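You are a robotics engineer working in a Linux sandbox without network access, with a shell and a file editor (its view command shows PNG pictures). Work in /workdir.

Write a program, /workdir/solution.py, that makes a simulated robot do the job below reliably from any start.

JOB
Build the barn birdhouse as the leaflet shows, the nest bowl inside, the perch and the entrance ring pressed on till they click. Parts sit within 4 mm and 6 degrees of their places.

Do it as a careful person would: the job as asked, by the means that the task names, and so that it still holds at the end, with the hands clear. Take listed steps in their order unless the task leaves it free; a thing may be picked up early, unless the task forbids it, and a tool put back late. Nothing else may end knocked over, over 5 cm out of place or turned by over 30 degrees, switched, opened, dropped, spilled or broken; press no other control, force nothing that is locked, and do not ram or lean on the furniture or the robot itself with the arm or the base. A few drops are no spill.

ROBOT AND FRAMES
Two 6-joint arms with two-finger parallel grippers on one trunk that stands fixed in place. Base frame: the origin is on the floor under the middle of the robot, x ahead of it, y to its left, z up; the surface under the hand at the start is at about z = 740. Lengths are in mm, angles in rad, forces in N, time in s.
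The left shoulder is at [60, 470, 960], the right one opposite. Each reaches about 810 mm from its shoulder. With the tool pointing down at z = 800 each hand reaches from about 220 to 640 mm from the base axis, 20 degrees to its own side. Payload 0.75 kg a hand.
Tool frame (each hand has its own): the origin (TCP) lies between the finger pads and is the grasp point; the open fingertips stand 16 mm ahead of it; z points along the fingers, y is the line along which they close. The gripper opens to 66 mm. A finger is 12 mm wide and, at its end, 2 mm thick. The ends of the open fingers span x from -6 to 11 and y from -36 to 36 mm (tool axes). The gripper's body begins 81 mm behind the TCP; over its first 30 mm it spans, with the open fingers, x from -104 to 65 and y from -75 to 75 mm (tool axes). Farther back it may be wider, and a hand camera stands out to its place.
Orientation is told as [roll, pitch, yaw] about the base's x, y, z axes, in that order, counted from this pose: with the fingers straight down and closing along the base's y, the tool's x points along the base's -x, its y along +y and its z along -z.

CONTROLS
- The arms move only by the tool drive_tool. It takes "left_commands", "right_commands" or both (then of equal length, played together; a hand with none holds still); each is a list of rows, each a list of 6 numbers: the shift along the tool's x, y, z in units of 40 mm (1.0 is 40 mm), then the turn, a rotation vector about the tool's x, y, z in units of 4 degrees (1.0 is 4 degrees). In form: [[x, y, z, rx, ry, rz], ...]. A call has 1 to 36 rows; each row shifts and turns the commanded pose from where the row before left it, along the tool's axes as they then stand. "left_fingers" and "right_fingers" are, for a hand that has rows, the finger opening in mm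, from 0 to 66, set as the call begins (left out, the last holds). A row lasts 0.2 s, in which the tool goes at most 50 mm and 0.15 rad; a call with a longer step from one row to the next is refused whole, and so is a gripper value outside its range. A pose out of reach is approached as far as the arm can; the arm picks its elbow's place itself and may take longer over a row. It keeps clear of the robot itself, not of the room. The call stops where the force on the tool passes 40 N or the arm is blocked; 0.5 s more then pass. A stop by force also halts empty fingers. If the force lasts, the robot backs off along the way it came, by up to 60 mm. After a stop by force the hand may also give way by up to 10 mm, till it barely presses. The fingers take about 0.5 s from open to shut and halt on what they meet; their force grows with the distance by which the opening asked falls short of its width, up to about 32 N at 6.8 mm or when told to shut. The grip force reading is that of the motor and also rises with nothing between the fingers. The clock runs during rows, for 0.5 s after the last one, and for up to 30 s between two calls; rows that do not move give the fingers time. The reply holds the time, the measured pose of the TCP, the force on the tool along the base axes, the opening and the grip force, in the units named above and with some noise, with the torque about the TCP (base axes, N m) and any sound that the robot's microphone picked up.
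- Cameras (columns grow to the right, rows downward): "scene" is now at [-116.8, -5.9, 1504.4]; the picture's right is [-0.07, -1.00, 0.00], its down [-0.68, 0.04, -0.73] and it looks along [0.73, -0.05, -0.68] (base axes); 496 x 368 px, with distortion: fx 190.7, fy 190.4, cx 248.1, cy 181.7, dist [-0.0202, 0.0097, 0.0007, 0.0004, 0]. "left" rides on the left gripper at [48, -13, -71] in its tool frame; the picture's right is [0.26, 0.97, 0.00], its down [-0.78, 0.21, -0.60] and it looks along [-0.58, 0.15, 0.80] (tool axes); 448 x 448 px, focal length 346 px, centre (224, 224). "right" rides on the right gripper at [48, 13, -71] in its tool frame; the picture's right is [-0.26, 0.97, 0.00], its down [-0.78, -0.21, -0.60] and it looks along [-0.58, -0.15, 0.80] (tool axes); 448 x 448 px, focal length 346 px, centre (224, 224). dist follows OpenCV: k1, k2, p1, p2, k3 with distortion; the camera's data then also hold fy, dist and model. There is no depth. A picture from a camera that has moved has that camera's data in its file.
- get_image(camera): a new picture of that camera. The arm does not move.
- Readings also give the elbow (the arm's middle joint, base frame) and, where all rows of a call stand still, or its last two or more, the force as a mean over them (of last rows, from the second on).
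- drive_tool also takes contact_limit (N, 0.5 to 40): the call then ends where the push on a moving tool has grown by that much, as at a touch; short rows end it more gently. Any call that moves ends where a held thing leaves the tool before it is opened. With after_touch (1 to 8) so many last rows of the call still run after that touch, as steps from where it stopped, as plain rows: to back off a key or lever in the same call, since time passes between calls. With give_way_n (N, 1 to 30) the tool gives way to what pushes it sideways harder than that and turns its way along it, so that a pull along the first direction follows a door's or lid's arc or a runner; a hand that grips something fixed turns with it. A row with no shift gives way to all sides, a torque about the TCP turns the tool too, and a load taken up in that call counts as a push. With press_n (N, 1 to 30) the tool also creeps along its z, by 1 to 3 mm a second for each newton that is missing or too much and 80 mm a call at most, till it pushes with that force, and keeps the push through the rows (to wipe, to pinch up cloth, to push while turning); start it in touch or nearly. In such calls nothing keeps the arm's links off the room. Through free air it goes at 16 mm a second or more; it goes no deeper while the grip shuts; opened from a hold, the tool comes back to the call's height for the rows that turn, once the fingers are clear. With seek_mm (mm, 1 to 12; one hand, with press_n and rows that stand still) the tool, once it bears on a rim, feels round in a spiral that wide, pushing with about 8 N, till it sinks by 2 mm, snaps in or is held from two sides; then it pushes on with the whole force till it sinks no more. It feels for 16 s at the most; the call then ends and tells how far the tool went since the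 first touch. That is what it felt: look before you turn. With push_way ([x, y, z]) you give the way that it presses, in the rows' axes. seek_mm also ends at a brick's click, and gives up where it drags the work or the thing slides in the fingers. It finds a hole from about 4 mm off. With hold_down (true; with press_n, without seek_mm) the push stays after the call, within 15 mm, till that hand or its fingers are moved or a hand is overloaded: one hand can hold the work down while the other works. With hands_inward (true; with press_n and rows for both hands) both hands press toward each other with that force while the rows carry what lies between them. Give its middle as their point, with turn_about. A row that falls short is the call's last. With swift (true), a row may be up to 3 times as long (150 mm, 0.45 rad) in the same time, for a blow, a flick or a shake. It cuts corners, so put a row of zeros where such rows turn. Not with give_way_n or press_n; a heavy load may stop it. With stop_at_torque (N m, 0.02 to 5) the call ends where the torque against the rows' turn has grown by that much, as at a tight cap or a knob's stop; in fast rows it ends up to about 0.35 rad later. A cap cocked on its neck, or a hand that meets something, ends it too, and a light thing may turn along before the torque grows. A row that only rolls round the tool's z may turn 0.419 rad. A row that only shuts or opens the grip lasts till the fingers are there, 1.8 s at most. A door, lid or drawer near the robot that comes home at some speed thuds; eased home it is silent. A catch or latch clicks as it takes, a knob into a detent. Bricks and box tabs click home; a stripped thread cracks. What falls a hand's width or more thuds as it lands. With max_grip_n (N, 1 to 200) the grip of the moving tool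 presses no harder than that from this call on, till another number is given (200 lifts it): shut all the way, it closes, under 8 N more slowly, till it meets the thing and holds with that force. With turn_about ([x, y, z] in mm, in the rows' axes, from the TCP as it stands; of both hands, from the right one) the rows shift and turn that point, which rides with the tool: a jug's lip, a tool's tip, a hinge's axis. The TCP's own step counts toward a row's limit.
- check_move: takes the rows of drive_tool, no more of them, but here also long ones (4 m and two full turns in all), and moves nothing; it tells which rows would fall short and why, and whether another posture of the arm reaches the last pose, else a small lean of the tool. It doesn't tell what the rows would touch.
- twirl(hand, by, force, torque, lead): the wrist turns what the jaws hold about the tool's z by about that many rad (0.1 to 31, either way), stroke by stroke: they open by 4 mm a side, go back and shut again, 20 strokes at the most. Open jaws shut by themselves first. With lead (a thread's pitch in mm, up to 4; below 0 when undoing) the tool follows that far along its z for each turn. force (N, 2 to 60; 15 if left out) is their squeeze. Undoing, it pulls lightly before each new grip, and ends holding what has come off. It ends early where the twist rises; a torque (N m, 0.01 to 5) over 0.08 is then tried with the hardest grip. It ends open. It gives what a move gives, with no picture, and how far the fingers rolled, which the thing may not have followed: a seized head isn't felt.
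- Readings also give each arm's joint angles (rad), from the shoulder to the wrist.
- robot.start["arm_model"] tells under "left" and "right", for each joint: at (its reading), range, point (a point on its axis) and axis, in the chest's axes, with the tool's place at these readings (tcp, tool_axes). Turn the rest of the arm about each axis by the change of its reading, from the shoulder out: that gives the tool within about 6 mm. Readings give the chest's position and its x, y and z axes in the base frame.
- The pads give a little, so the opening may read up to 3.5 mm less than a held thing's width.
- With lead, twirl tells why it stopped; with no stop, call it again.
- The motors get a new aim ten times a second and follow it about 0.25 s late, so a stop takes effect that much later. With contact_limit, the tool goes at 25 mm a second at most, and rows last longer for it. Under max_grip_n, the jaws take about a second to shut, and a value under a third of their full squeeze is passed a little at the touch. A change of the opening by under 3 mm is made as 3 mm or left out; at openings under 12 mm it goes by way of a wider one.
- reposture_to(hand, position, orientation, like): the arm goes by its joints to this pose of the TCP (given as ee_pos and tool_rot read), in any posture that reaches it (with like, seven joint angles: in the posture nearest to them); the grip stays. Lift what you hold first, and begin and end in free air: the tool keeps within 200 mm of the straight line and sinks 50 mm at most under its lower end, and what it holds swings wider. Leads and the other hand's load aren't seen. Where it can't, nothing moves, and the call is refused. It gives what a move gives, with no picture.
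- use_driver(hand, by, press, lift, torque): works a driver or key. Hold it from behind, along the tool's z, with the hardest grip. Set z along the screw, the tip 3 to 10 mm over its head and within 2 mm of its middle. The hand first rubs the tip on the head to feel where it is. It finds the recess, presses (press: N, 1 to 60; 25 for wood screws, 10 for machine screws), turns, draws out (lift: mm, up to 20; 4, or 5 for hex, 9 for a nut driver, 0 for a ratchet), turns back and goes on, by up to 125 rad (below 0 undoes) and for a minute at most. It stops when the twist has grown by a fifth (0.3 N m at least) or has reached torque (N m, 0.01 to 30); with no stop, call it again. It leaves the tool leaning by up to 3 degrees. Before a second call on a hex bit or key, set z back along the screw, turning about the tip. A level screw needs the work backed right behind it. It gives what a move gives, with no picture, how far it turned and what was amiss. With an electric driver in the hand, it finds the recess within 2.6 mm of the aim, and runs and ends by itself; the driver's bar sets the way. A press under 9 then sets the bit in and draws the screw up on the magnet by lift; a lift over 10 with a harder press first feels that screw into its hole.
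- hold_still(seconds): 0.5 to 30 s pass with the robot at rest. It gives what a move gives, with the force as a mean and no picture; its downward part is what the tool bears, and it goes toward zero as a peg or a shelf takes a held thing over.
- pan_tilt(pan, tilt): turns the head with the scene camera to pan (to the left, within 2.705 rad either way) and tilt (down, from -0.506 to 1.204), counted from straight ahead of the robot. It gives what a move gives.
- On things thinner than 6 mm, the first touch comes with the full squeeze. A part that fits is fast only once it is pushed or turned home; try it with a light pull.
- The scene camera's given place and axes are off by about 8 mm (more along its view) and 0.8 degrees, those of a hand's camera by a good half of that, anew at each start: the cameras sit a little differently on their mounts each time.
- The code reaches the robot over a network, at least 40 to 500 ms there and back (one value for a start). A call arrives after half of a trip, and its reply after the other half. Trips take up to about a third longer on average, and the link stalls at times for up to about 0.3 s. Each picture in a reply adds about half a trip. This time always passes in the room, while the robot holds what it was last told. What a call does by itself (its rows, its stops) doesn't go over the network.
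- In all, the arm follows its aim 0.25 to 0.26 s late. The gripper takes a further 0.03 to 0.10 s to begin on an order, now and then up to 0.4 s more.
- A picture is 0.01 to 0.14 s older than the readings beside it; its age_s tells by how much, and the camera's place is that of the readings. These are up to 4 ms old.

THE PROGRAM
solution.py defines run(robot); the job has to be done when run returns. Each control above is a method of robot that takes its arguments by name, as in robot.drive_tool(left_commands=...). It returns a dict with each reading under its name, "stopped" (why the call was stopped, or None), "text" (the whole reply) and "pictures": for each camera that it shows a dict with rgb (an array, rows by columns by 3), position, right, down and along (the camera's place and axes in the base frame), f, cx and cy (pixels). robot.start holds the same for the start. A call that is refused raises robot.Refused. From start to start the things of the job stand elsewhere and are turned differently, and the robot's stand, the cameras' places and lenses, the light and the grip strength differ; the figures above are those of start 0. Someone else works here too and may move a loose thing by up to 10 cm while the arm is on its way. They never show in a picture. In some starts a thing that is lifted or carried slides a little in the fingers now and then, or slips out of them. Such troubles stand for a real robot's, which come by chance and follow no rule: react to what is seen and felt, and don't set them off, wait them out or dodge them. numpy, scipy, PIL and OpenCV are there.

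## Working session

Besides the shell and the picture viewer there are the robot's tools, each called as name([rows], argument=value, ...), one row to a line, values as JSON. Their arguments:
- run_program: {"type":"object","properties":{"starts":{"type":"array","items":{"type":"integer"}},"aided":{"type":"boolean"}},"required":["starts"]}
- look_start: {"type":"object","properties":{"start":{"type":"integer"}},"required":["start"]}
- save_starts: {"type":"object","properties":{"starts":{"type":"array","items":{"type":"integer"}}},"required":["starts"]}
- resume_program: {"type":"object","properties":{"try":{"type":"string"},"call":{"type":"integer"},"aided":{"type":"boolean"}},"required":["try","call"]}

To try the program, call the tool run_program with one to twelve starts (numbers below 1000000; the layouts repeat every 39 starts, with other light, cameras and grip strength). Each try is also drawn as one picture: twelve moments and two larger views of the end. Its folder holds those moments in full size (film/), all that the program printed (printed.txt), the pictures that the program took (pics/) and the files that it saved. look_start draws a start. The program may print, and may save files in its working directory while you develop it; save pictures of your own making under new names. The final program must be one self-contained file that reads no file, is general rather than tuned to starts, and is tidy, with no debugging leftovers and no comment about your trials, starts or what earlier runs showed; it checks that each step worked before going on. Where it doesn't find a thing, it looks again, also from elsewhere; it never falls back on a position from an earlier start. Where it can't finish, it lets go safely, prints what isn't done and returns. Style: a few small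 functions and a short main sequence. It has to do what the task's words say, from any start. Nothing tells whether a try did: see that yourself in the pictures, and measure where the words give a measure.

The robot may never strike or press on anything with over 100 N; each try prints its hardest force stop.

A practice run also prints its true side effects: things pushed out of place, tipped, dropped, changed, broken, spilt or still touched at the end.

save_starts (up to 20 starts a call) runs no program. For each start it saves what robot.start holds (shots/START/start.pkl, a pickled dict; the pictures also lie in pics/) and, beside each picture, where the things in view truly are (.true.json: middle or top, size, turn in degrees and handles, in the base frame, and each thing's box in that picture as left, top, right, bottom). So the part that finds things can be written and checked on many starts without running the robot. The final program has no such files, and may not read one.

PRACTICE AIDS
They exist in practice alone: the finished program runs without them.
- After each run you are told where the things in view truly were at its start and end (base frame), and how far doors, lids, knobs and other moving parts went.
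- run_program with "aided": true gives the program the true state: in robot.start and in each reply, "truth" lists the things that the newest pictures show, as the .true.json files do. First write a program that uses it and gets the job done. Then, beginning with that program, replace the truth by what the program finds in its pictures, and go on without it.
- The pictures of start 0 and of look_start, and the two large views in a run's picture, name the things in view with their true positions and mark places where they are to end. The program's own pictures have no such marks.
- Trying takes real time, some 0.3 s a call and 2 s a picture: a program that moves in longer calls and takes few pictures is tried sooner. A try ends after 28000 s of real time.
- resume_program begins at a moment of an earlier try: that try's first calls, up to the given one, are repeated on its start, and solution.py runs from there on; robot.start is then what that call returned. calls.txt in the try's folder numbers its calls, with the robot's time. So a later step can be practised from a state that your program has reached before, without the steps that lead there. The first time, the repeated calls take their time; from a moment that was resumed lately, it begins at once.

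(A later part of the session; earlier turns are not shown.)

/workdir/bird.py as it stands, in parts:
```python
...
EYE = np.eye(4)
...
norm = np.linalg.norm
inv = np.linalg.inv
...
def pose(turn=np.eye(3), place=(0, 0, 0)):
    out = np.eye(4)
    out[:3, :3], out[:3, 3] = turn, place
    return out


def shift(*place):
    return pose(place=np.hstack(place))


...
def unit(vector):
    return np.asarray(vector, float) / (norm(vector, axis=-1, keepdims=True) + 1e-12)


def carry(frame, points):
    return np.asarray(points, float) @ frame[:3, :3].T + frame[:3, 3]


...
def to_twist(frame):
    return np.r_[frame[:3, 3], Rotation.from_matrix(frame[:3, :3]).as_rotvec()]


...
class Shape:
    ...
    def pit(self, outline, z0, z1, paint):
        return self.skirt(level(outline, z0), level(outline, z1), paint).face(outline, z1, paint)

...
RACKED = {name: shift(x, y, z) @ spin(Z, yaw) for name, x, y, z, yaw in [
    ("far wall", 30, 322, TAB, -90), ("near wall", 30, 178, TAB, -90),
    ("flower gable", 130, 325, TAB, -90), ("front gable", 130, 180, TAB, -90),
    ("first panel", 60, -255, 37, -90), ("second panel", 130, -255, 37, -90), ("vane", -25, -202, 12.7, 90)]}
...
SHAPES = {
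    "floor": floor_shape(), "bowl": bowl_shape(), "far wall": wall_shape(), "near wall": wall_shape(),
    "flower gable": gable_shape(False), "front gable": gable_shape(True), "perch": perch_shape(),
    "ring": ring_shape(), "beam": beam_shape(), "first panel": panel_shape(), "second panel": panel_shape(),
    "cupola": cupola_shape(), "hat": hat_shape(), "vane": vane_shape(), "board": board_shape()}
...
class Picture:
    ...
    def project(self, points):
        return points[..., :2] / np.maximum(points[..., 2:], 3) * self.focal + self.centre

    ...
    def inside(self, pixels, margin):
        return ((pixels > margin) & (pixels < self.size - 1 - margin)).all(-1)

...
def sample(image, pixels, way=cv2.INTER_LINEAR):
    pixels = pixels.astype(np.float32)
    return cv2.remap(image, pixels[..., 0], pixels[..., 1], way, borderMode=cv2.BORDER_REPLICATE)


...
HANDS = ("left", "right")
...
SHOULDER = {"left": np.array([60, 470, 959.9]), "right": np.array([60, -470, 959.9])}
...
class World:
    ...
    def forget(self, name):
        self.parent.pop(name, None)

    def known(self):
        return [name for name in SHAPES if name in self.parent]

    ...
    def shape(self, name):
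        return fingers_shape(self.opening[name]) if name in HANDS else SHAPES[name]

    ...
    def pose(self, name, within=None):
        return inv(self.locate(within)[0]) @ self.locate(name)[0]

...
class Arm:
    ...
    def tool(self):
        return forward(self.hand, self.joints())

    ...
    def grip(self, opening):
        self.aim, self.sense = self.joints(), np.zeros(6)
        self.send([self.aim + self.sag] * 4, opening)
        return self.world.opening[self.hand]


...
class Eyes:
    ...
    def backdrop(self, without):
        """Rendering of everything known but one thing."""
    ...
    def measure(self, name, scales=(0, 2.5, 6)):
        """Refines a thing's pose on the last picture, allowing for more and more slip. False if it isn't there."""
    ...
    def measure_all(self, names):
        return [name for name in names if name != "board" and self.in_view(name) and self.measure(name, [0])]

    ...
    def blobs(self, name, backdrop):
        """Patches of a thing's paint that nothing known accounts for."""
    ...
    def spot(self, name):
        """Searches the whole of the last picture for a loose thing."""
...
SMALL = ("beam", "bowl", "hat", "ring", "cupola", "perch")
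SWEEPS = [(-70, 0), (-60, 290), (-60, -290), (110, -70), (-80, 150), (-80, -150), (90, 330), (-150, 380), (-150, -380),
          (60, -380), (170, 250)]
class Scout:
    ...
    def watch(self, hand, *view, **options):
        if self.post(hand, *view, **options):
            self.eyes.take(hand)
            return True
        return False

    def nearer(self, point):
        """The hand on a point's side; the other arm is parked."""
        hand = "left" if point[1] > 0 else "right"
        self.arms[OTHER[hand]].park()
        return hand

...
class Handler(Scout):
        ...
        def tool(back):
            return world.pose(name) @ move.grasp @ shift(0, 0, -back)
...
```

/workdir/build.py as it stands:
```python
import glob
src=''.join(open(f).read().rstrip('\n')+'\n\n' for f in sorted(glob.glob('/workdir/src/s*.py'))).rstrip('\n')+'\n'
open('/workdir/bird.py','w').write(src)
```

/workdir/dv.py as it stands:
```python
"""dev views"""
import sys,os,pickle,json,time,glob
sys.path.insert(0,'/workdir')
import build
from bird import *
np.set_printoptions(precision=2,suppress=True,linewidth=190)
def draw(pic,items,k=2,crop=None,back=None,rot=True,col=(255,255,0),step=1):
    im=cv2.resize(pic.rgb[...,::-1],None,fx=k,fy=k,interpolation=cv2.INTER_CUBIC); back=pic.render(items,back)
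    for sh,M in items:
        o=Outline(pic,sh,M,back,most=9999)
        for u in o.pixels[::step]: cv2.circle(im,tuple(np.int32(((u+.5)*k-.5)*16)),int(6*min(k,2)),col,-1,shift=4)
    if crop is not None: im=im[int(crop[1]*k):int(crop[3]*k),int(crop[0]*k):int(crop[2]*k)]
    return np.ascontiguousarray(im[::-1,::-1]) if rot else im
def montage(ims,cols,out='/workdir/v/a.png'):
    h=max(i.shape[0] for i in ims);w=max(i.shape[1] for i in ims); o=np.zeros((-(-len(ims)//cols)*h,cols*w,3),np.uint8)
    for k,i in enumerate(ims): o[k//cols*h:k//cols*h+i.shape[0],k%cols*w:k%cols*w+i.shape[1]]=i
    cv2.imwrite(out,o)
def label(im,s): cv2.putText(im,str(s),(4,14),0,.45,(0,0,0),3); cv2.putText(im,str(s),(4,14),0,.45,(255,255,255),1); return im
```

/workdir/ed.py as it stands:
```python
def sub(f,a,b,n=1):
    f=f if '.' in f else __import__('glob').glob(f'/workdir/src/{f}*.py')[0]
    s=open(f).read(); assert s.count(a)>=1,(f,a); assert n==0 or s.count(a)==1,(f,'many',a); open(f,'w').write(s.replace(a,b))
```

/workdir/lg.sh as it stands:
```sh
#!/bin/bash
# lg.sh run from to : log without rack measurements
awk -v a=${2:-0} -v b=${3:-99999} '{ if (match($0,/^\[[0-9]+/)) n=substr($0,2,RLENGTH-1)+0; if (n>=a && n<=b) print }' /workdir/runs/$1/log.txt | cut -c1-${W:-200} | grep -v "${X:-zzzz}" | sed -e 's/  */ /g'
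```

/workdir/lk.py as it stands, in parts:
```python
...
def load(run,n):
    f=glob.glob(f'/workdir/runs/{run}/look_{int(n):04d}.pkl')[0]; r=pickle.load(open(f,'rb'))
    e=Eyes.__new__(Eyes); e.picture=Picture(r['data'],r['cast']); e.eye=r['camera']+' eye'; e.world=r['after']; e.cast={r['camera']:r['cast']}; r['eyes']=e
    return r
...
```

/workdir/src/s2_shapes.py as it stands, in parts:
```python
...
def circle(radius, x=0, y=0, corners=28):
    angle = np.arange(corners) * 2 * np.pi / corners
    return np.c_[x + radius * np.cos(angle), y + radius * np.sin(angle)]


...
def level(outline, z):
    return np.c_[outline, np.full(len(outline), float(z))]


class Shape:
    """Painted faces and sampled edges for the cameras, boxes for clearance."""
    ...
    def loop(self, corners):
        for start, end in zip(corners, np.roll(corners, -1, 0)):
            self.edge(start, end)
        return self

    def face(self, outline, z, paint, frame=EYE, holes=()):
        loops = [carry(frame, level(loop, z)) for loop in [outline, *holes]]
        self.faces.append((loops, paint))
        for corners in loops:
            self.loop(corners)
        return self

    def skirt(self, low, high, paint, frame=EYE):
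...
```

```bash
cd /workdir; X='gable\|wall\|panel\|vane' ./lg.sh 019_start0 70 102 | head -50; echo; X='gable\|wall\|panel\|vane' ./lg.sh 019_start2 40 140 | head -120
```

```text
[70 230s] r floor: ok q0.68 f0.75 n302 s1.2 d0.4/0.1
[72 232s] r floor: ok q0.59 f0.73 n277 s1.1 d0.2/0.1
[73 234s] settle [ 1.46 -2.37 1.16] 0.62
[74 236s] settle [ 2.19 -0.9 0.74] 0.24
[75 237s] settle [-0.24 -0.47 0.49] 0.11
[76 239s] entered [-0.37 -0.22 -1.92 0.12 -0.03 0.05]
[77 240s] gripped floor 26.8 [ 2.44 0.14 -0.87 0.09 0.27 0.49]
[79 243s] r floor: ok q0.51 f0.68 n182 s3.5 d4.0/1.2
[79 243s] in hand floor 26.8 [-2.05 -2.85 0.83 0.54 0.25 -0.87]
[82 259s] r floor: ok q0.54 f0.72 n181 s0.3 d0.2/0.5
[83 261s] settle [0.91 2.65 2.9 ] 0.76
[84 262s] settle [-1.02 -0.12 0.11] 0.35
[85 265s] set down [ 1.06 0.16 0.44 0.24 -0.29 0.11]
[88 269s] r floor: ok q0.62 f0.70 n272 s1.4 d1.7/0.2
[88 269s] == checkpoint floor
[88 269s] plan bowl right 10.4 z [-0.34 -0.06 -0.94]
[90 275s] r bowl: NO q0.24 f0.72 n140 s3.7 d1.6/1.3
[90 275s] TROUBLE the bowl is not where it was
[92 279s] r perch: ok q0.55 f0.72 n70 s2.0 d0.4/0.3
[92 279s] r ring: ok q0.49 f0.70 n52 s0.7 d0.2/0.1
[92 279s] r spot bowl: [ 373. -179. 748.] yaw -3 (0.4s)
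[92 279s] plan bowl right 10.4 z [-0.12 -0.32 -0.94]
[94 285s] r bowl: NO q0.23 f0.70 n140 s2.4 d1.7/0.5
[94 285s] TROUBLE the bowl is not where it was
[96 288s] r floor: ok q0.75 f0.75 n342 s1.1 d0.3/0.1
[96 288s] r perch: ok q0.37 f0.76 n54 s1.8 d0.4/0.1
[96 288s] r spot bowl: [ 375. -179. 747.] yaw 2 (0.3s)
[96 288s] plan bowl right 10.4 z [-0.12 -0.32 -0.94]
[98 292s] r bowl: NO q0.27 f0.71 n140 s4.2 d2.1/1.0
[98 292s] TROUBLE the bowl is not where it was
[100 295s] r floor: ok q0.72 f0.69 n337 s1.4 d0.2/0.0
[100 295s] r perch: ok q0.45 f0.75 n51 s1.7 d0.3/0.2
[100 295s] r spot bowl: [ 375. -178. 747.] yaw 3 (0.2s)
[100 295s] plan bowl right 10.3 z [-0.34 -0.06 -0.94]
[102 299s] r bowl: NO q0.21 f0.72 n140 s1.8 d0.8/0.5
[102 299s] TROUBLE the bowl is not where it was
[102 299s] Traceback (most recent call last):
 File "solution.py", line 8, in run
 b.mount(name); checkpoint(b,name)
 ~~~~~~~^^^^^^
 File "/workdir/bird.py", line 1790, in mount
 if self.advance(name):
 ~~~~~~~~~~~~^^^^^^
 File "/workdir/bird.py", line 1760, in advance
 self.fetch(name)
 ~~~~~~~~~~^^^^^^
 File "/workdir/bird.py", line 1719, in fetch
 self.pick(name, move)
 ~~~~~~~~~^^^^^^^^^^^^
 File "/workdir/bird.py", line 1428, in pick

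[41 147s] r floor: ok q0.61 f0.72 n258 s3.0 d0.5/0.1
[41 147s] r bowl: NO q0.21 f0.69 n200 s1.7 d0.4/0.6
[41 147s] r ring: ok q0.54 f0.69 n139 s1.9 d0.5/0.1
[44 158s] l hat: ok q0.45 f0.65 n220 s2.8 d1.7/0.8
[44 158s] l spot beam: [472. 170. 749.] yaw 25 (1.1s)
[44 158s] == checkpoint survey
[44 158s] plan floor right 10.7 z [ 0. 0.57 -0.82]
[47 170s] r floor: ok q0.68 f0.75 n285 s2.7 d0.7/0.2
[49 172s] r floor: ok q0.75 f0.74 n250 s1.5 d0.2/0.3
[50 174s] settle [ 1.92 -1.02 1.05] 0.49
[51 174s] settle [ 1.03 -0.06 1.14] 0.38
[52 175s] settle [ 1.03 -0.08 1.05] 0.28
[53 176s] settle [-0.1 -0.5 -0.28] 0.18
[54 178s] entered [-6.16 5.09 -8.35 -0.86 -1. -0.02]
[55 180s] gripped floor 0.0 [-8.33 4.53 -7.14 -1.12 -1.19 0.48]
[57 183s] TROUBLE the fingers missed the floor
[57 183s] plan floor right 10.7 z [ 0. 0.57 -0.82]
[59 184s] r floor: ok q0.73 f0.77 n283 s2.8 d6.8/1.1 x2.5
[61 186s] r floor: ok q0.71 f0.77 n247 s1.4 d0.3/0.2
[62 187s] settle [ 0.79 0.66 -0.09] 0.36
[63 188s] settle [ 0.19 -0.46 -0.26] 0.23
[64 190s] entered [ 0.86 1.01 0.35 -0.06 0.26 0.05]
[65 192s] gripped floor 27.0 [-0.02 0.41 0.47 -0.06 0.17 0.38]
[67 194s] r floor: ok q0.51 f0.34 n314 s3.6 d3.3/1.4
[67 194s] in hand floor 26.8 [-0.16 3.11 -0.17 -0.63 -1.11 -0.56]
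[70 205s] r floor: ok q0.54 f0.57 n312 s0.4 d0.2/0.3
[71 207s] settle [-0.13 2.05 2. ] 0.83
[72 208s] settle [-0.04 1.1 2.67] 0.57
[73 210s] set down [ 1.57 -0.27 -1.11 0.03 -0.44 0.03]
[76 214s] r floor: ok q0.70 f0.74 n265 s2.4 d2.4/0.3
[76 214s] == checkpoint floor
[76 214s] plan bowl right 10.5 z [-0.38 0.32 -0.87]
[78 221s] r bowl: NO q0.27 f0.68 n140 s3.1 d1.6/0.6
[78 221s] TROUBLE the bowl is not where it was
[80 223s] r perch: ok q0.47 f0.75 n69 s1.5 d0.8/0.5
[80 223s] r ring: ok q0.56 f0.77 n269 s0.9 d0.2/0.1
[80 223s] r spot bowl: [ 412. -158. 746.] yaw -3 (0.3s)
[80 223s] plan bowl right 10.5 z [ 0.32 -0.38 -0.87]
[83 234s] r bowl: ok q0.58 f0.72 n140 s5.3 d4.1/1.0 x6
[85 236s] r bowl: ok q0.58 f0.70 n140 s3.0 d1.1/0.1
[86 238s] settle [-0.01 -1.18 -0.75] 0.21
[87 239s] settle [ 0.11 -0.67 -0.67] 0.31
[88 240s] gripped bowl 50.2 [ 0.44 0.09 -0.79 -0.13 0.17 0.27]
[90 242s] r bowl: ok q0.58 f0.67 n137 s1.4 d1.7/1.6
[90 242s] in hand bowl 50.2 [ 0.64 1.01 1.5 -0.57 -1.46 0.12]
[93 254s] r floor: ok q0.59 f0.70 n272 s1.9 d0.7/0.1
[93 254s] r bowl: ok q0.51 f0.71 n137 s0.3 d0.2/0.4
[93 254s] sight [ 1.32 -3.58 22.1 -0.64 0.39 -0.14] -22.4
[94 256s] settle [ 0.69 -0.3 0.82] 0.11
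[94 256s] hover [-0.69 0.3 5.18 0.01 0.09 0.07] -5.2
[95 256s] r floor: ok q0.50 f0.67 n335 s0.8 d0.1/0.1
[95 256s] r bowl: ok q0.52 f0.70 n137 s0.4 d0.3/0.7
[95 256s] sight [-1.03 0.09 4.88 0.52 -0.02 -0.05] -5.0
[96 257s] settle [-0.02 -0.31 -0.31] 0.23
[96 257s] hover [ 0.02 0.31 2.11 -0.04 -0.16 0.15] -2.2
[97 259s] slide [ 1.46 1.63 -0.74 0.19 -0.33 -0.09] 0.6
[98 259s] r floor: ok q0.49 f0.68 n317 s1.9 d0.7/0.0
[98 259s] r bowl: ok q0.50 f0.71 n137 s0.2 d0.2/0.4
[98 259s] sight [ 0.82 0.6 -0.91 -0.27 -0.31 -0.06] 0.7
[99 264s] slide [-0.59 -0.71 -5.9 -0.47 0.19 -0.18] 5.7
[100 264s] r floor: ok q0.50 f0.67 n279 s3.2 d1.9/0.3
[100 264s] r bowl: ok q0.47 f0.71 n137 s0.1 d0.1/0.3
[100 264s] sight [ 0.17 0.18 -6. -0.82 0.33 -0.48] 5.7
[101 267s] slide [ 0.51 0.76 -8.73 -0.08 -0.09 -0. ] 8.7
[102 267s] r floor: ok q0.50 f0.65 n254 s1.0 d0.5/0.1
[102 267s] r bowl: ok q0.44 f0.70 n137 s0.2 d0.1/0.2
[102 267s] sight [ 0.33 0.27 -8.85 -0.06 0.16 -0.04] 8.8
[103 274s] slide [ 1.85 1.81 -8.81 0.16 0.02 -0.26] 8.8
[104 274s] r floor: ok q0.50 f0.68 n274 s2.0 d1.2/0.2
[104 274s] r bowl: ok q0.46 f0.71 n137 s0.2 d0.2/0.3
[104 274s] sight [ 0.87 0.37 -8.74 -0.21 0.13 -0.23] 8.6
[105 281s] slide [ 2.61 1.58 -8.4 -0.03 0.04 -0.48] 8.4
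[106 281s] r floor: ok q0.50 f0.67 n283 s2.9 d1.7/0.2
[106 281s] r bowl: ok q0.47 f0.71 n137 s0.2 d0.1/0.4
[106 281s] sight [ 1.03 -0.14 -8.83 -0.26 0.48 -0.49] 8.6
[107 287s] slide [ 2.93 2.87 -8.61 0.03 -0.1 -0.05] 8.6
[108 287s] r floor: ok q0.52 f0.67 n256 s1.5 d3.5/0.4 x2.5
[108 287s] r bowl: ok q0.47 f0.71 n137 s0.1 d0.1/0.1
[108 287s] sight [ 0.64 -0.53 -8.68 0. -0.01 -0.33] 8.7
[111 292s] r floor: ok q0.67 f0.70 n322 s1.8 d0.3/0.1
[111 292s] r bowl: ok q0.45 f0.66 n142 s2.6 d4.0/0.5
[111 292s] sight [ 0.91 -1.4 -7.07 0.44 0.17 -0.31] 6.9
[111 292s] off bowl 6.2 0.5
[111 292s] plan bowl left 10.2 z [-0.32 -0.12 -0.94]
[115 306s] l bowl: ok q0.57 f0.69 n140 s2.2 d1.6/1.6 x2.5
[117 308s] l bowl: ok q0.56 f0.65 n140 s2.8 d0.8/0.3
[118 309s] settle [1.87 2.5 1.14] 0.4
[119 310s] settle [1.62 0.44 4.04] 0.14
[120 311s] settle [ 1.57 -1.62 3.88] 0.82
[121 312s] settle [ 0.81 -0.75 3.4 ] 0.47
[122 314s] gripped bowl 51.6 [-1.6 0.48 1.83 0.2 -0.2 -0.14]
[124 316s] l bowl: ok q0.44 f0.49 n140 s1.3 d2.6/0.9
[124 316s] in hand bowl 51.6 [ 1.79 -0.54 -1.57 -0.77 0.49 -0.16]
[127 329s] l floor: ok q0.67 f0.83 n313 s1.8 d1.2/0.1
[127 329s] l bowl: ok q0.50 f0.62 n140 s0.3 d0.2/0.5
[127 329s] sight [ 1.69 -1.92 29.81 -0.75 -0.45 0.2 ] -30.2
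[128 331s] settle [-1.33 1.05 -5.47] 0.66
[129 332s] settle [ 0.49 -0.93 -0.35] 0.27
[129 332s] hover [-0.47 0.93 6.35 0.24 -0.11 -0.07] -6.4
[130 332s] l floor: ok q0.51 f0.79 n276 s0.9 d0.2/0.1
[130 332s] l bowl: ok q0.50 f0.57 n140 s0.1 d0.0/0.1
[130 332s] sight [-0.7 1.27 6.47 0.41 -0.02 0.04] -6.6
[131 334s] settle [-0.09 0.31 -1.39] 0.2
[132 335s] settle [-0.62 0.49 0.13] 0.35
[133 336s] settle [-0.71 0.11 0.42] 0.33
[134 336s] settle [-0.59 0.36 0.41] 0.34
[135 338s] settle [-0.61 0.36 0.4 ] 0.31
[136 338s] settle [-0.27 -0.34 0.2 ] 0.11
[136 338s] hover [0.28 0.34 1.6 0.01 0.09 0.07] -1.6
[137 341s] slide [-0.02 -0.18 -1.4 -0.11 0.25 0.23] 1.3
[138 341s] l floor: ok q0.58 f0.82 n252 s1.2 d0.5/0.1
[138 341s] l bowl: ok q0.51 f0.64 n140 s0.1 d0.0/0.1
[138 341s] sight [ 0.01 -0.24 -1.04 -0.03 0.35 0.3 ] 0.9
[139 346s] slide [-0.96 1.19 -4.08 0.26 0.27 -0.02] 3.9
[140 346s] l floor: ok q0.52 f0.77 n249 s3.2 d2.0/0.3
[140 346s] l bowl: ok q0.49 f0.57 n140 s0.1 d0.0/0.1
[140 346s] sight [ 0.04 0. -3.75 0.35 0.3 -0.19] 3.6
```

```bash
cd /workdir && python lk.py 019_start0 90@bowl 90@bowl! 92@bowl 019_start2 83@bowl 108@bowl 111@bowl c=3
```

```text
(no output)
```

View /workdir/v/a.png

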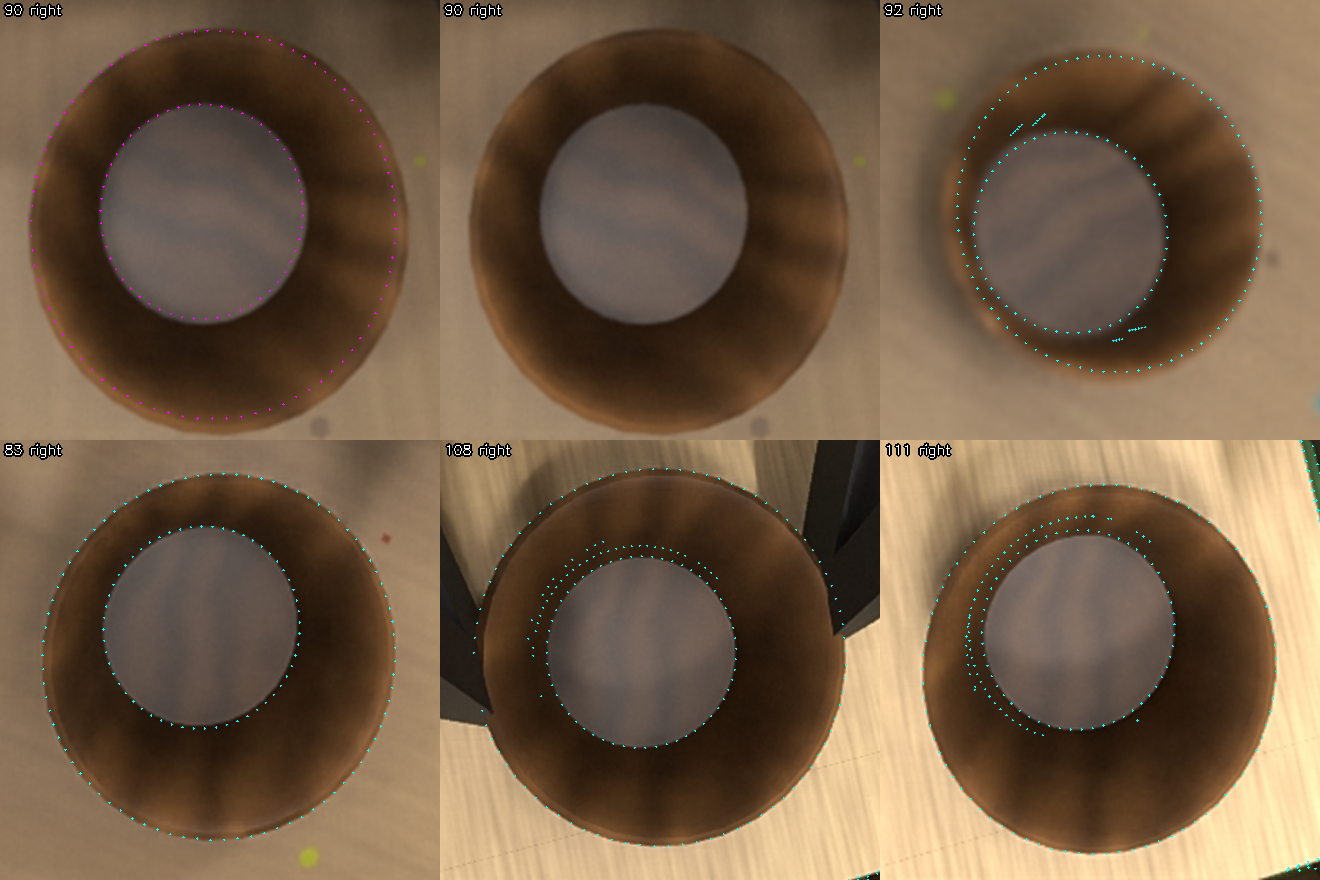

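```bash
cd /workdir && cat > t7.py <<'E'
from lk import *
from scipy.optimize import least_squares
sets={'019_start0':[90,92,94,96,98,100,102],'019_start2':[41,78,80,83,85]}
import re
for run in ('019_start33',):
    L=open(f'runs/{run}/log.txt').read().split('gripped bowl')[0]
    sets[run]=sorted({int(m) for m in re.findall(r'\[(\d+) \d+s\] +\w (?:spot )?bowl',L)})
print(sets)
obs=[]; x0=[]
for k,(run,ns) in enumerate(sets.items()):
    last=load(run,ns[-1]); B=last['after'].pose('bowl'); x0+=list(B[:2,3])
    for n in ns:
        r=load(run,n); w=r['after']; 
        w2=copy.copy(last['after']); w2.read=w.read
        obs.append((k,r['eyes'].picture,inv(w2.pose(r['camera']+' eye')),last['after'].pose('board')[2,3]))
ang=np.linspace(0,2*np.pi,60,endpoint=False); C=np.c_[np.cos(ang),np.sin(ang)]
def ring(p,k,V,pic,j,z0,dr=0): return pic.project(carry(V,level(C*(p[2*j]+dr)+p[4+2*k:6+2*k],z0+p[2*j+1])))
p=np.r_[27.5,34,19,3,x0]
for reach in (6,3,2):
    T=[]
    for k,pic,V,z0 in obs:
        for j in (0,1):
            u=ring(p,k,V,pic,j,z0); nrm=unit(ring(p,k,V,pic,j,z0,.1)-u); st=np.arange(-reach,reach+.01,.25)
            f=lambda d: sample(pic.light,u[:,None]+nrm[:,None]*(st[:,None]+d),cv2.INTER_CUBIC)
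            g=(f(.5)-f(-.5))[...,2]*(1 if j==0 else -1); b=g.argmax(1); ok=(g.max(1)>.008)&pic.inside(u,5)
            T.append((k,pic,V,z0,j,(u+nrm*st[b][:,None])[ok],nrm[ok],ok))
    def res(p): return np.concatenate([((ring(p,k,V,pic,j,z0)[ok]-t)*n).sum(1) for k,pic,V,z0,j,t,n,ok in T])
    s=least_squares(res,p,loss='cauchy',f_scale=.5); p=s.x; print(p,np.median(np.abs(s.fun)),[o[3] for o in obs][::4])
E
python t7.py;  X='gable\|wall\|panel\|vane' ./lg.sh 019_start16 55 110 | head -40
```

```text
{'019_start0': [90, 92, 94, 96, 98, 100, 102], '019_start2': [41, 78, 80, 83, 85], '019_start33': [47, 49, 51]}
[  27.84   34.5    18.71    5.24  373.83 -177.99  412.15 -157.81  353.31 -110.34] 0.3247819927404073 [np.float64(747.0489701527943), np.float64(747.0489701527943), np.float64(744.8077931074339), np.float64(745.0603556724096)]
[  27.83   34.57   18.73    5.18  373.81 -178.01  412.13 -157.79  353.33 -110.35] 0.2840129145754041 [np.float64(747.0489701527943), np.float64(747.0489701527943), np.float64(744.8077931074339), np.float64(745.0603556724096)]
[  27.83   34.57   18.73    5.15  373.82 -178.01  412.13 -157.79  353.33 -110.35] 0.25256917850144234 [np.float64(747.0489701527943), np.float64(747.0489701527943), np.float64(744.8077931074339), np.float64(745.0603556724096)]
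[57 208s] r perch: ok q0.50 f0.82 n70 s2.0 d0.9/0.3
[57 208s] r ring: ok q0.74 f0.79 n260 s3.0 d0.7/0.3
[59 213s] r perch: NO q0.00 f0.00 n0 s0.0 d0.0/0.0
[62 226s] l beam: ok q0.51 f0.43 n95 s0.6 d0.1/0.0
[62 226s] == checkpoint survey
[62 226s] plan floor right 10.7 z [ 0. 0.34 -0.94]
[65 238s] r floor: ok q0.65 f0.77 n315 s2.8 d1.7/0.3
[67 239s] r floor: ok q0.67 f0.74 n263 s1.5 d0.2/0.3
[68 241s] settle [-0.45 -2.4 -0.9 ] 0.49
[69 242s] settle [-0.46 -1.97 -0.88] 0.28
[70 244s] settle [ 0.25 -1.66 1.64] 0.4
[71 245s] settle [1.04 0.95 1.81] 0.44
[72 246s] settle [-0.1 1.1 1.16] 0.47
[73 247s] settle [-0.16 0.52 1.4 ] 0.34
[74 248s] entered [-3.24 1.89 -5.15 -0.35 -0.45 0.24]
[75 250s] gripped floor 26.9 [-3.92 1.89 -4.7 -0.38 -0.5 0.13]
[77 253s] r floor: ok q0.55 f0.67 n359 s4.0 d8.1/6.7
[77 253s] in hand floor 26.9 [ 3.8 1.87 5.13 2.56 -6.08 -0.3 ]
[78 256s] !! drive_tool stopped in row 5 (right hand): the held thing left the tool; the commanded pose is now the measured one None time: 255.8 | left_ee_pos: [250.7, 425.1, 1056.7] | left_tool_rot
[81 274s] TROUBLE the floor is not in the fingers
[85 286s] l beam: ok q0.68 f0.77 n185 s2.8 d0.6/0.1
[85 286s] l hat: ok q0.36 f0.51 n225 s1.1 d0.2/0.1
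[85 286s] l spot floor: [451. -21. 772.] yaw -89 (1.3s)
[85 286s] plan floor right 10.7 z [ 0. 0.34 -0.94]
[88 298s] r floor: ok q0.66 f0.75 n313 s2.9 d1.5/0.5
[90 300s] r floor: ok q0.66 f0.72 n253 s1.2 d0.2/0.2
[91 302s] settle [-0.32 -1.67 -2.1 ] 0.52
[92 303s] settle [-0.42 -0.89 -0.8 ] 0.46
[93 304s] settle [-0.32 0.04 0.68] 0.25
[94 306s] entered [ 0.46 -0.32 -0.47 0.12 0.08 -0.04]
[95 307s] gripped floor 26.9 [ 0.08 -0.89 0.18 0.17 -0.03 -0.05]
[97 310s] r floor: ok q0.53 f0.60 n187 s2.2 d2.2/1.6
[97 310s] in hand floor 26.9 [-0.22 1.87 -0.19 -1.26 -0.95 0.16]
[100 320s] r floor: ok q0.54 f0.55 n186 s0.2 d0.1/0.1
[101 322s] settle [0.57 2.29 3.63] 0.5
[102 324s] settle [0.45 1.15 2.22] 0.43
[103 325s] set down [-1.57 -0.93 0.78 -0.1 0.09 0.47]
[106 329s] r floor: ok q0.67 f0.73 n287 s1.8 d0.9/0.4
[106 329s] == checkpoint floor
[106 329s] TROUBLE the bowl is not to be found
```

```bash
cd /workdir && python - <<'E'
from ed import sub
sub('s2','''    foot, rim = circle(21.3), circle(26.6)
''','''    foot, rim, lining = circle(21.3), circle(27.8), circle(18.7)
''')
sub('s2','''    shape.skirt(level(foot, 13), level(foot, 0), "brown").face(circle(18.7), 3, "lining")
    return shape.skirt(level(foot, 13), level(rim, 34), "brown").loop(level(rim, 34))''','''    shape.faces += Shape().skirt(level(lining, 5), level(rim * .96, 34.3), "brown").faces
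    shape.skirt(level(foot, 13), level(foot, 0), "brown").face(lining, 5, "lining")
    return shape.skirt(level(foot, 13), level(rim, 34.3), "brown").loop(level(rim, 34.3))''')
sub('s2','shape.pit(seat, 0, -13.5, "wood")','shape.pit(seat, 0, -14, "wood")')
sub('s8','shift(0, 0, -13), EYE, 13, (21, 21))','shift(0, 0, -14), EYE, 14, (21, 21))')
sub('s8','play=7, lift=45','play=11, lift=45')
sub('sa','''            log('      entered', to_twist(inv(tool(0)) @ arm.tool()) * [1, 1, 1, 57, 57, 57])
        width = arm.grip(0)
''','''            log('      entered', to_twist(inv(tool(0)) @ arm.tool()) * [1, 1, 1, 57, 57, 57])
        width = arm.grip(0) if (inv(tool(0)) @ arm.tool())[2, 3] > -3.5 else 0
''')
E
python build.py; cat > t7.py <<'E'
from lk import *
run,name=sys.argv[1],sys.argv[2]
for f in sorted(glob.glob(f'runs/{run}/look_*.pkl')):
    n=int(f[-8:-4])
    if not int(sys.argv[3])<=n<=int(sys.argv[4]): continue
    r=load(run,n); e=r['eyes']
    if r['camera']=='scene': continue
    e.world=copy.deepcopy(r['after']); e.world.forget(name); bl=e.blobs(name,e.backdrop(name))
    ok=e.spot(name); print(n,[(int(a),p[:2].round(0)) for a,p,_ in bl],ok,e.world.pose(name)[:3,3] if ok else '', e.measure(name) and round(e.last.quality,2) if ok else '')
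E
python t7.py 019_start16 bowl 0 135
```

```text
6 [] False  
9 [] False  
12 [] False  
15 [(1602, array([587.,  36.]))] True [586.11  34.28 747.5 ] 0.72
18 [] False  
22 [(1570, array([609.,  48.]))] True [595.4   39.65 741.98] 0.42
25 [] False  
28 [(2018, array([593.,  36.]))] True [588.58  34.89 746.11] 0.65
30 [] False  
33 [(1849, array([595.,  37.]))] True [588.79  35.25 746.29] 0.7
35 [] False  
38 [] False  
41 [] False  
43 [] False  
46 [] False  
49 [] False  
52 [] False  
54 [] False  
57 [] False  
59 [] False  
62 [] False  
65 [] False  
67 [] False  
77 [] False  
85 [] False  
88 [] False  
90 [] False  
97 [] False  
100 [] False  
106 [] False  
108 [] False  
112 [] False  
115 [] False  
117 [] False  
120 [] False  
123 [] False  
126 [] False  
128 [] False  
131 [] False  
133 [] False  
```

```bash
cd /workdir && python lk.py 019_start16 38! 41! 43! 46! 49! 52! 54! 57! 59! 62! 115! 117! c=4 && python -c "
import cv2; im=cv2.imread('/workdir/v/a.png'); cv2.imwrite('/workdir/v/a.png',cv2.resize(im,None,fx=.7,fy=.7,interpolation=cv2.INTER_AREA))"
```

```text
(no output)
```

View /workdir/v/a.png

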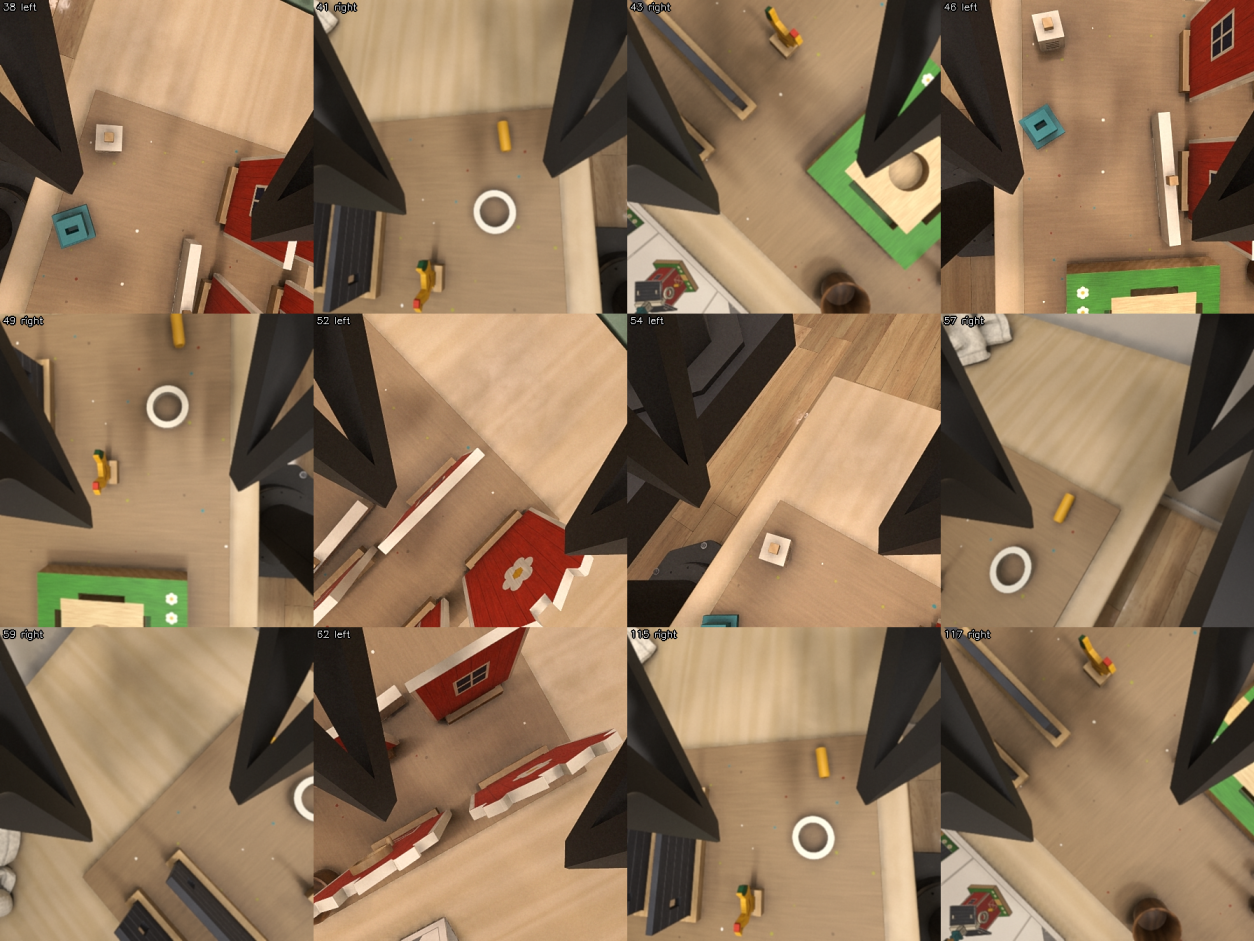

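```bash
cd /workdir && python - <<'E'
from ed import sub
sub('s7','''            cut = name not in ("board", "floor") and (blob[[1, -2]].any() or blob[:, [1, -2]].any())
            if least < area < most and not cut and 190 < place[0] < 800 and -720 < place[1] < 560:
''','''            if least < area < most and 190 < place[0] < 800 and -720 < place[1] < 560:
''')
sub('s7','''        for _, place, blob in self.blobs(name, backdrop):
            starts =''','''        for _, place, blob in self.blobs(name, backdrop):
            if name not in ("board", "floor") and (blob[[1, -2]].any() or blob[:, [1, -2]].any()):
                continue
            starts =''')
sub('s7','''        return score > .45''','''        return score > .45

    def glimpses(self, name):
        """Places on the last picture where a thing that isn't found may be."""
        return [place for _, place, _ in self.blobs(name, self.backdrop(name))[:2]]''')
sub('s9','''                    self.eyes.measure_all(RACKED)
''','''                    self.eyes.measure_all([name for name in self.world.known() if name != "floor"])
                    for name in self.missing(SMALL) * (len(used) > 2):
                        self.eyes.spot(name)

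    def missing(self, names):
        return [name for name in names if name not in self.world.parent]
''')
sub('s9','''        """Looks over the board, place by place, till these things are found."""
        for point in [*first, *carry(self.world.pose("board"), level(SWEEPS, 15))]:
            missing = [name for name in names if name not in self.world.parent]
            if missing and self.watch(self.nearer(point), point, 290, -Z, ignore=SHAPES):
                self.eyes.measure_all(self.world.known())
                for name in missing:
                    self.eyes.spot(name)
''','''        """Looks over the board place by place, and then closer at what was glimpsed, till these things are found."""
        places = [*first, *carry(self.world.pose("board"), level(SWEEPS, 15))]
        glimpsed = []
        for point in places:
            if self.missing(names) and self.watch(self.nearer(point), point, 290, -Z, ignore=SHAPES):
                self.eyes.measure_all(self.world.known())
                for name in self.missing(names):
                    if not self.eyes.spot(name):
                        glimpsed += [(name, place) for place in self.eyes.glimpses(name)]
        for k, (name, point) in enumerate(glimpsed[:12]):
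            again = any(norm(point - other) < 30 for _, other in glimpsed[:k])
            wish = -Z + unit(point - SHOULDER[HANDS[int(point[1] < 0)]]) * again
            if self.missing([name]) and self.watch(self.nearer(point), point, 190, wish, ignore=[]):
                self.eyes.spot(name)
''')
sub('s9','''SWEEPS = [(-70, 0), (-60, 290), (-60, -290), (110, -70), (-80, 150), (-80, -150), (90, 330), (-150, 380), (-150, -380),
          (60, -380), (170, 250)]''','''SWEEPS = [(-60, -290), (-60, 290), (-80, 150), (-80, -100), (110, -90), (110, 60), (90, 330), (-150, 380),
          (-150, -380), (60, -380), (170, 250)]''')
sub('s9','point, 190, wish, ignore=[])','point, 190, wish)')
E
python build.py
```

```text
(no output)
```

run_program(starts=[0,16,2,33])

```text
start 0: the program ran to its end; ended at 1399 s after 717 calls; force stops 0; side effects: bird roof1 is still touched; picture: runs/020_start0/film.png
truly, at the start (base frame, mm): birdhouse floor middle [460.0, -33.0, 759.0], turned -103.0 degrees; nest bowl middle [372.0, -174.0, 763.0], turned 97.0 degrees; front gable middle [575.0, 160.0, 820.0], turned -90.0 degrees; flower gable middle [580.0, 305.0, 820.0], turned -90.0 degrees; window wall middle [480.0, 302.0, 804.0], turned -90.0 degrees; roof panel middle [580.0, -275.0, 783.0], turned -170.0 degrees; window wall middle [480.0, 158.0, 804.0], turned -90.0 degrees; roof panel middle [510.0, -275.0, 783.0], turned -170.0 degrees; ridge beam middle [334.0, 244.0, 765.0], turned -87.0 degrees; wooden cupola middle [340.0, 365.0, 763.0], turned -139.0 degrees; cupola roof middle [284.0, 101.0, 758.0], turned 177.0 degrees; rooster vane middle [425.0, -222.0, 772.0], turned -90.0 degrees; entrance ring middle [313.0, -350.0, 752.0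], turned 109.0 degrees; wooden perch middle [385.0, -387.0, 752.0], turned -8.0 degrees; birdhouse project board middle [450.0, -20.0, 749.0], turned -90.0 degrees
truly, at the end (base frame, mm): birdhouse floor middle [354.0, 7.0, 759.0], turned 0.0 degrees; nest bowl middle [354.0, 17.0, 775.0], turned -5.0 degrees; front gable middle [354.0, -45.0, 833.0], turned 0.0 degrees; flower gable middle [353.0, 71.0, 833.0], turned 0.0 degrees; window wall middle [408.0, 17.0, 817.0], turned -90.0 degrees; roof panel middle [580.0, -275.0, 783.0], turned -3.0 degrees; window wall middle [300.0, 17.0, 817.0], turned -90.0 degrees; roof panel middle [403.0, 15.0, 903.0], turned 0.0 degrees; ridge beam middle [354.0, 10.0, 910.0], turned 0.0 degrees; wooden cupola middle [340.0, 365.0, 763.0], turned -140.0 degrees; cupola roof middle [309.0, 156.0, 758.0], turned 180.0 degrees; rooster vane middle [427.0, -221.0, 773.0], turned -90.0 degrees; entrance ring middle [354.0, -52.0, 860.0], turned 3.0 degrees; birdhouse project board middle [450.0, -20.0, 749.0], turned -90.0 degrees; birdhouse leaflet middle [745.0, -21.0, 873.0], turned -88.0 degrees
first panel: the first panel does not go in
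first panel: the first panel does not go in
first panel: the first panel does not go in
first panel: the first panel does not go in
FAILED Trouble('the first panel does not go in')

start 16: the program ran to its end; ended at 501 s after 231 calls; force stops 0; side effects: none; picture: runs/020_start16/film.png
truly, at the start (base frame, mm): birdhouse floor middle [420.0, -20.0, 759.0], turned -90.0 degrees; nest bowl middle [585.0, 37.0, 763.0], turned -97.0 degrees; front gable middle [575.0, 160.0, 820.0], turned -90.0 degrees; flower gable middle [580.0, 305.0, 820.0], turned -90.0 degrees; window wall middle [480.0, 302.0, 804.0], turned -90.0 degrees; roof panel middle [580.0, -275.0, 783.0], turned -161.0 degrees; window wall middle [480.0, 158.0, 804.0], turned -90.0 degrees; roof panel middle [510.0, -275.0, 783.0], turned -161.0 degrees; ridge beam middle [446.0, 162.0, 765.0], turned -174.0 degrees; wooden cupola middle [312.0, 325.0, 763.0], turned 14.0 degrees; cupola roof middle [303.0, 222.0, 758.0], turned -147.0 degrees; rooster vane middle [425.0, -222.0, 772.0], turned -90.0 degrees; entrance ring middle [353.0, -296.0, 752.0], turned 144.0 degrees; wooden perch middle [341.0, -385.0, 752.0], turned -173.0 degrees; birdhouse project board middle [450.0, -20.0, 749.0], turned -90.0 degrees
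truly, at the end (base frame, mm): birdhouse floor middle [355.0, 5.0, 759.0], turned 1.0 degrees; nest bowl middle [354.0, 16.0, 775.0], turned 155.0 degrees; front gable middle [582.0, 160.0, 820.0], turned -90.0 degrees; flower gable middle [354.0, 69.0, 833.0], turned 1.0 degrees; window wall middle [409.0, 15.0, 817.0], turned -89.0 degrees; roof panel middle [580.0, -275.0, 783.0], turned -4.0 degrees; window wall middle [301.0, 14.0, 817.0], turned -89.0 degrees; roof panel middle [510.0, -275.0, 783.0], turned -4.0 degrees; ridge beam middle [446.0, 162.0, 765.0], turned -174.0 degrees; wooden cupola middle [312.0, 325.0, 763.0], turned 14.0 degrees; cupola roof middle [303.0, 222.0, 758.0], turned -147.0 degrees; rooster vane middle [425.0, -221.0, 772.0], turned -90.0 degrees; entrance ring middle [353.0, -296.0, 752.0], turned 144.0 degrees; wooden perch middle [341.0, -385.0, 753.0], turned -173.0 degrees; birdhouse project board middle [450.0, -20.0, 749.0], turned -90.0 degrees; birdhouse leaflet middle [783.0, -70.0, 873.0], turned -91.0 degrees
bowl: the fingers missed the bowl
bowl: the fingers missed the bowl
front gable: the front gable is not where it was
FAILED Trouble('the front gable is lost')

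start 2: the program ran to its end; ended at 505 s after 282 calls; force stops 0; side effects: none; picture: runs/020_start2/film.png
truly, at the start (base frame, mm): birdhouse floor middle [470.0, -20.0, 759.0], turned -90.0 degrees; nest bowl middle [415.0, -152.0, 763.0], turned -37.0 degrees; front gable middle [625.0, 160.0, 820.0], turned -90.0 degrees; flower gable middle [630.0, 305.0, 820.0], turned -90.0 degrees; window wall middle [530.0, 302.0, 804.0], turned -90.0 degrees; roof panel middle [630.0, -275.0, 783.0], turned -158.0 degrees; window wall middle [530.0, 158.0, 804.0], turned -90.0 degrees; roof panel middle [560.0, -275.0, 783.0], turned -158.0 degrees; ridge beam middle [471.0, 175.0, 765.0], turned 25.0 degrees; wooden cupola middle [359.0, 364.0, 763.0], turned -17.0 degrees; cupola roof middle [340.0, 301.0, 758.0], turned -179.0 degrees; rooster vane middle [475.0, -221.0, 772.0], turned -90.0 degrees; entrance ring middle [500.0, -302.0, 752.0], turned -158.0 degrees; wooden perch middle [371.0, -326.0, 752.0], turned 73.0 degrees; birdhouse project board middle [500.0, -20.0, 749.0], turned -90.0 degrees
truly, at the end (base frame, mm): birdhouse floor middle [406.0, 11.0, 759.0], turned 0.0 degrees; nest bowl middle [406.0, 21.0, 775.0], turned 113.0 degrees; front gable middle [625.0, 160.0, 820.0], turned -90.0 degrees; flower gable middle [406.0, 75.0, 833.0], turned 0.0 degrees; window wall middle [460.0, 21.0, 817.0], turned -90.0 degrees; roof panel middle [630.0, -275.0, 783.0], turned -6.0 degrees; window wall middle [352.0, 20.0, 817.0], turned -90.0 degrees; roof panel middle [560.0, -275.0, 783.0], turned -6.0 degrees; ridge beam middle [471.0, 175.0, 765.0], turned 25.0 degrees; wooden cupola middle [359.0, 364.0, 763.0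], turned -17.0 degrees; cupola roof middle [339.0, 301.0, 758.0], turned -179.0 degrees; rooster vane middle [475.0, -221.0, 772.0], turned -90.0 degrees; entrance ring middle [500.0, -302.0, 752.0], turned -158.0 degrees; wooden perch middle [371.0, -326.0, 753.0], turned 73.0 degrees; birdhouse project board middle [500.0, -20.0, 749.0], turned -90.0 degrees
front gable: the fingers missed the hat
front gable: the fingers missed the hat
front gable: the fingers missed the hat
front gable: the fingers missed the hat
FAILED Trouble('the fingers missed the hat')

start 33: the program ran to its end; ended at 1211 s after 550 calls; force stops 0; side effects: none; picture: runs/020_start33/film.png
truly, at the start (base frame, mm): birdhouse floor middle [391.0, 44.0, 759.0], turned 175.0 degrees; nest bowl middle [354.0, -109.0, 763.0], turned -12.0 degrees; front gable middle [575.0, 210.0, 820.0], turned -90.0 degrees; flower gable middle [580.0, 355.0, 820.0], turned -90.0 degrees; window wall middle [480.0, 352.0, 804.0], turned -90.0 degrees; roof panel middle [580.0, -225.0, 783.0], turned -121.0 degrees; window wall middle [480.0, 208.0, 804.0], turned -90.0 degrees; roof panel middle [510.0, -225.0, 783.0], turned -121.0 degrees; ridge beam middle [430.0, 237.0, 765.0], turned 13.0 degrees; wooden cupola middle [430.0, 349.0, 763.0], turned 127.0 degrees; cupola roof middle [286.0, 433.0, 758.0], turned 65.0 degrees; rooster vane middle [425.0, -172.0, 772.0], turned -90.0 degrees; entrance ring middle [379.0, -214.0, 752.0], turned -18.0 degrees; wooden perch middle [367.0, -326.0, 752.0], turned 71.0 degrees; birdhouse project board middle [450.0, 30.0, 749.0], turned -90.0 degrees
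truly, at the end (base frame, mm): birdhouse floor middle [356.0, 8.0, 759.0], turned 0.0 degrees; front gable middle [356.0, -41.0, 833.0], turned 0.0 degrees; flower gable middle [356.0, 72.0, 833.0], turned 0.0 degrees; roof panel middle [313.0, 18.0, 890.0], turned 180.0 degrees; window wall middle [302.0, 17.0, 817.0], turned -90.0 degrees; roof panel middle [399.0, 18.0, 890.0], turned 0.0 degrees; ridge beam middle [356.0, 19.0, 910.0], turned -180.0 degrees; wooden cupola middle [356.0, 19.0, 936.0], turned -90.0 degrees; cupola roof middle [356.0, 19.0, 958.0], turned -180.0 degrees; rooster vane middle [358.0, 19.0, 984.0], turned 0.0 degrees
ALL DONE
```

View /workdir/runs/020_start33/film.png

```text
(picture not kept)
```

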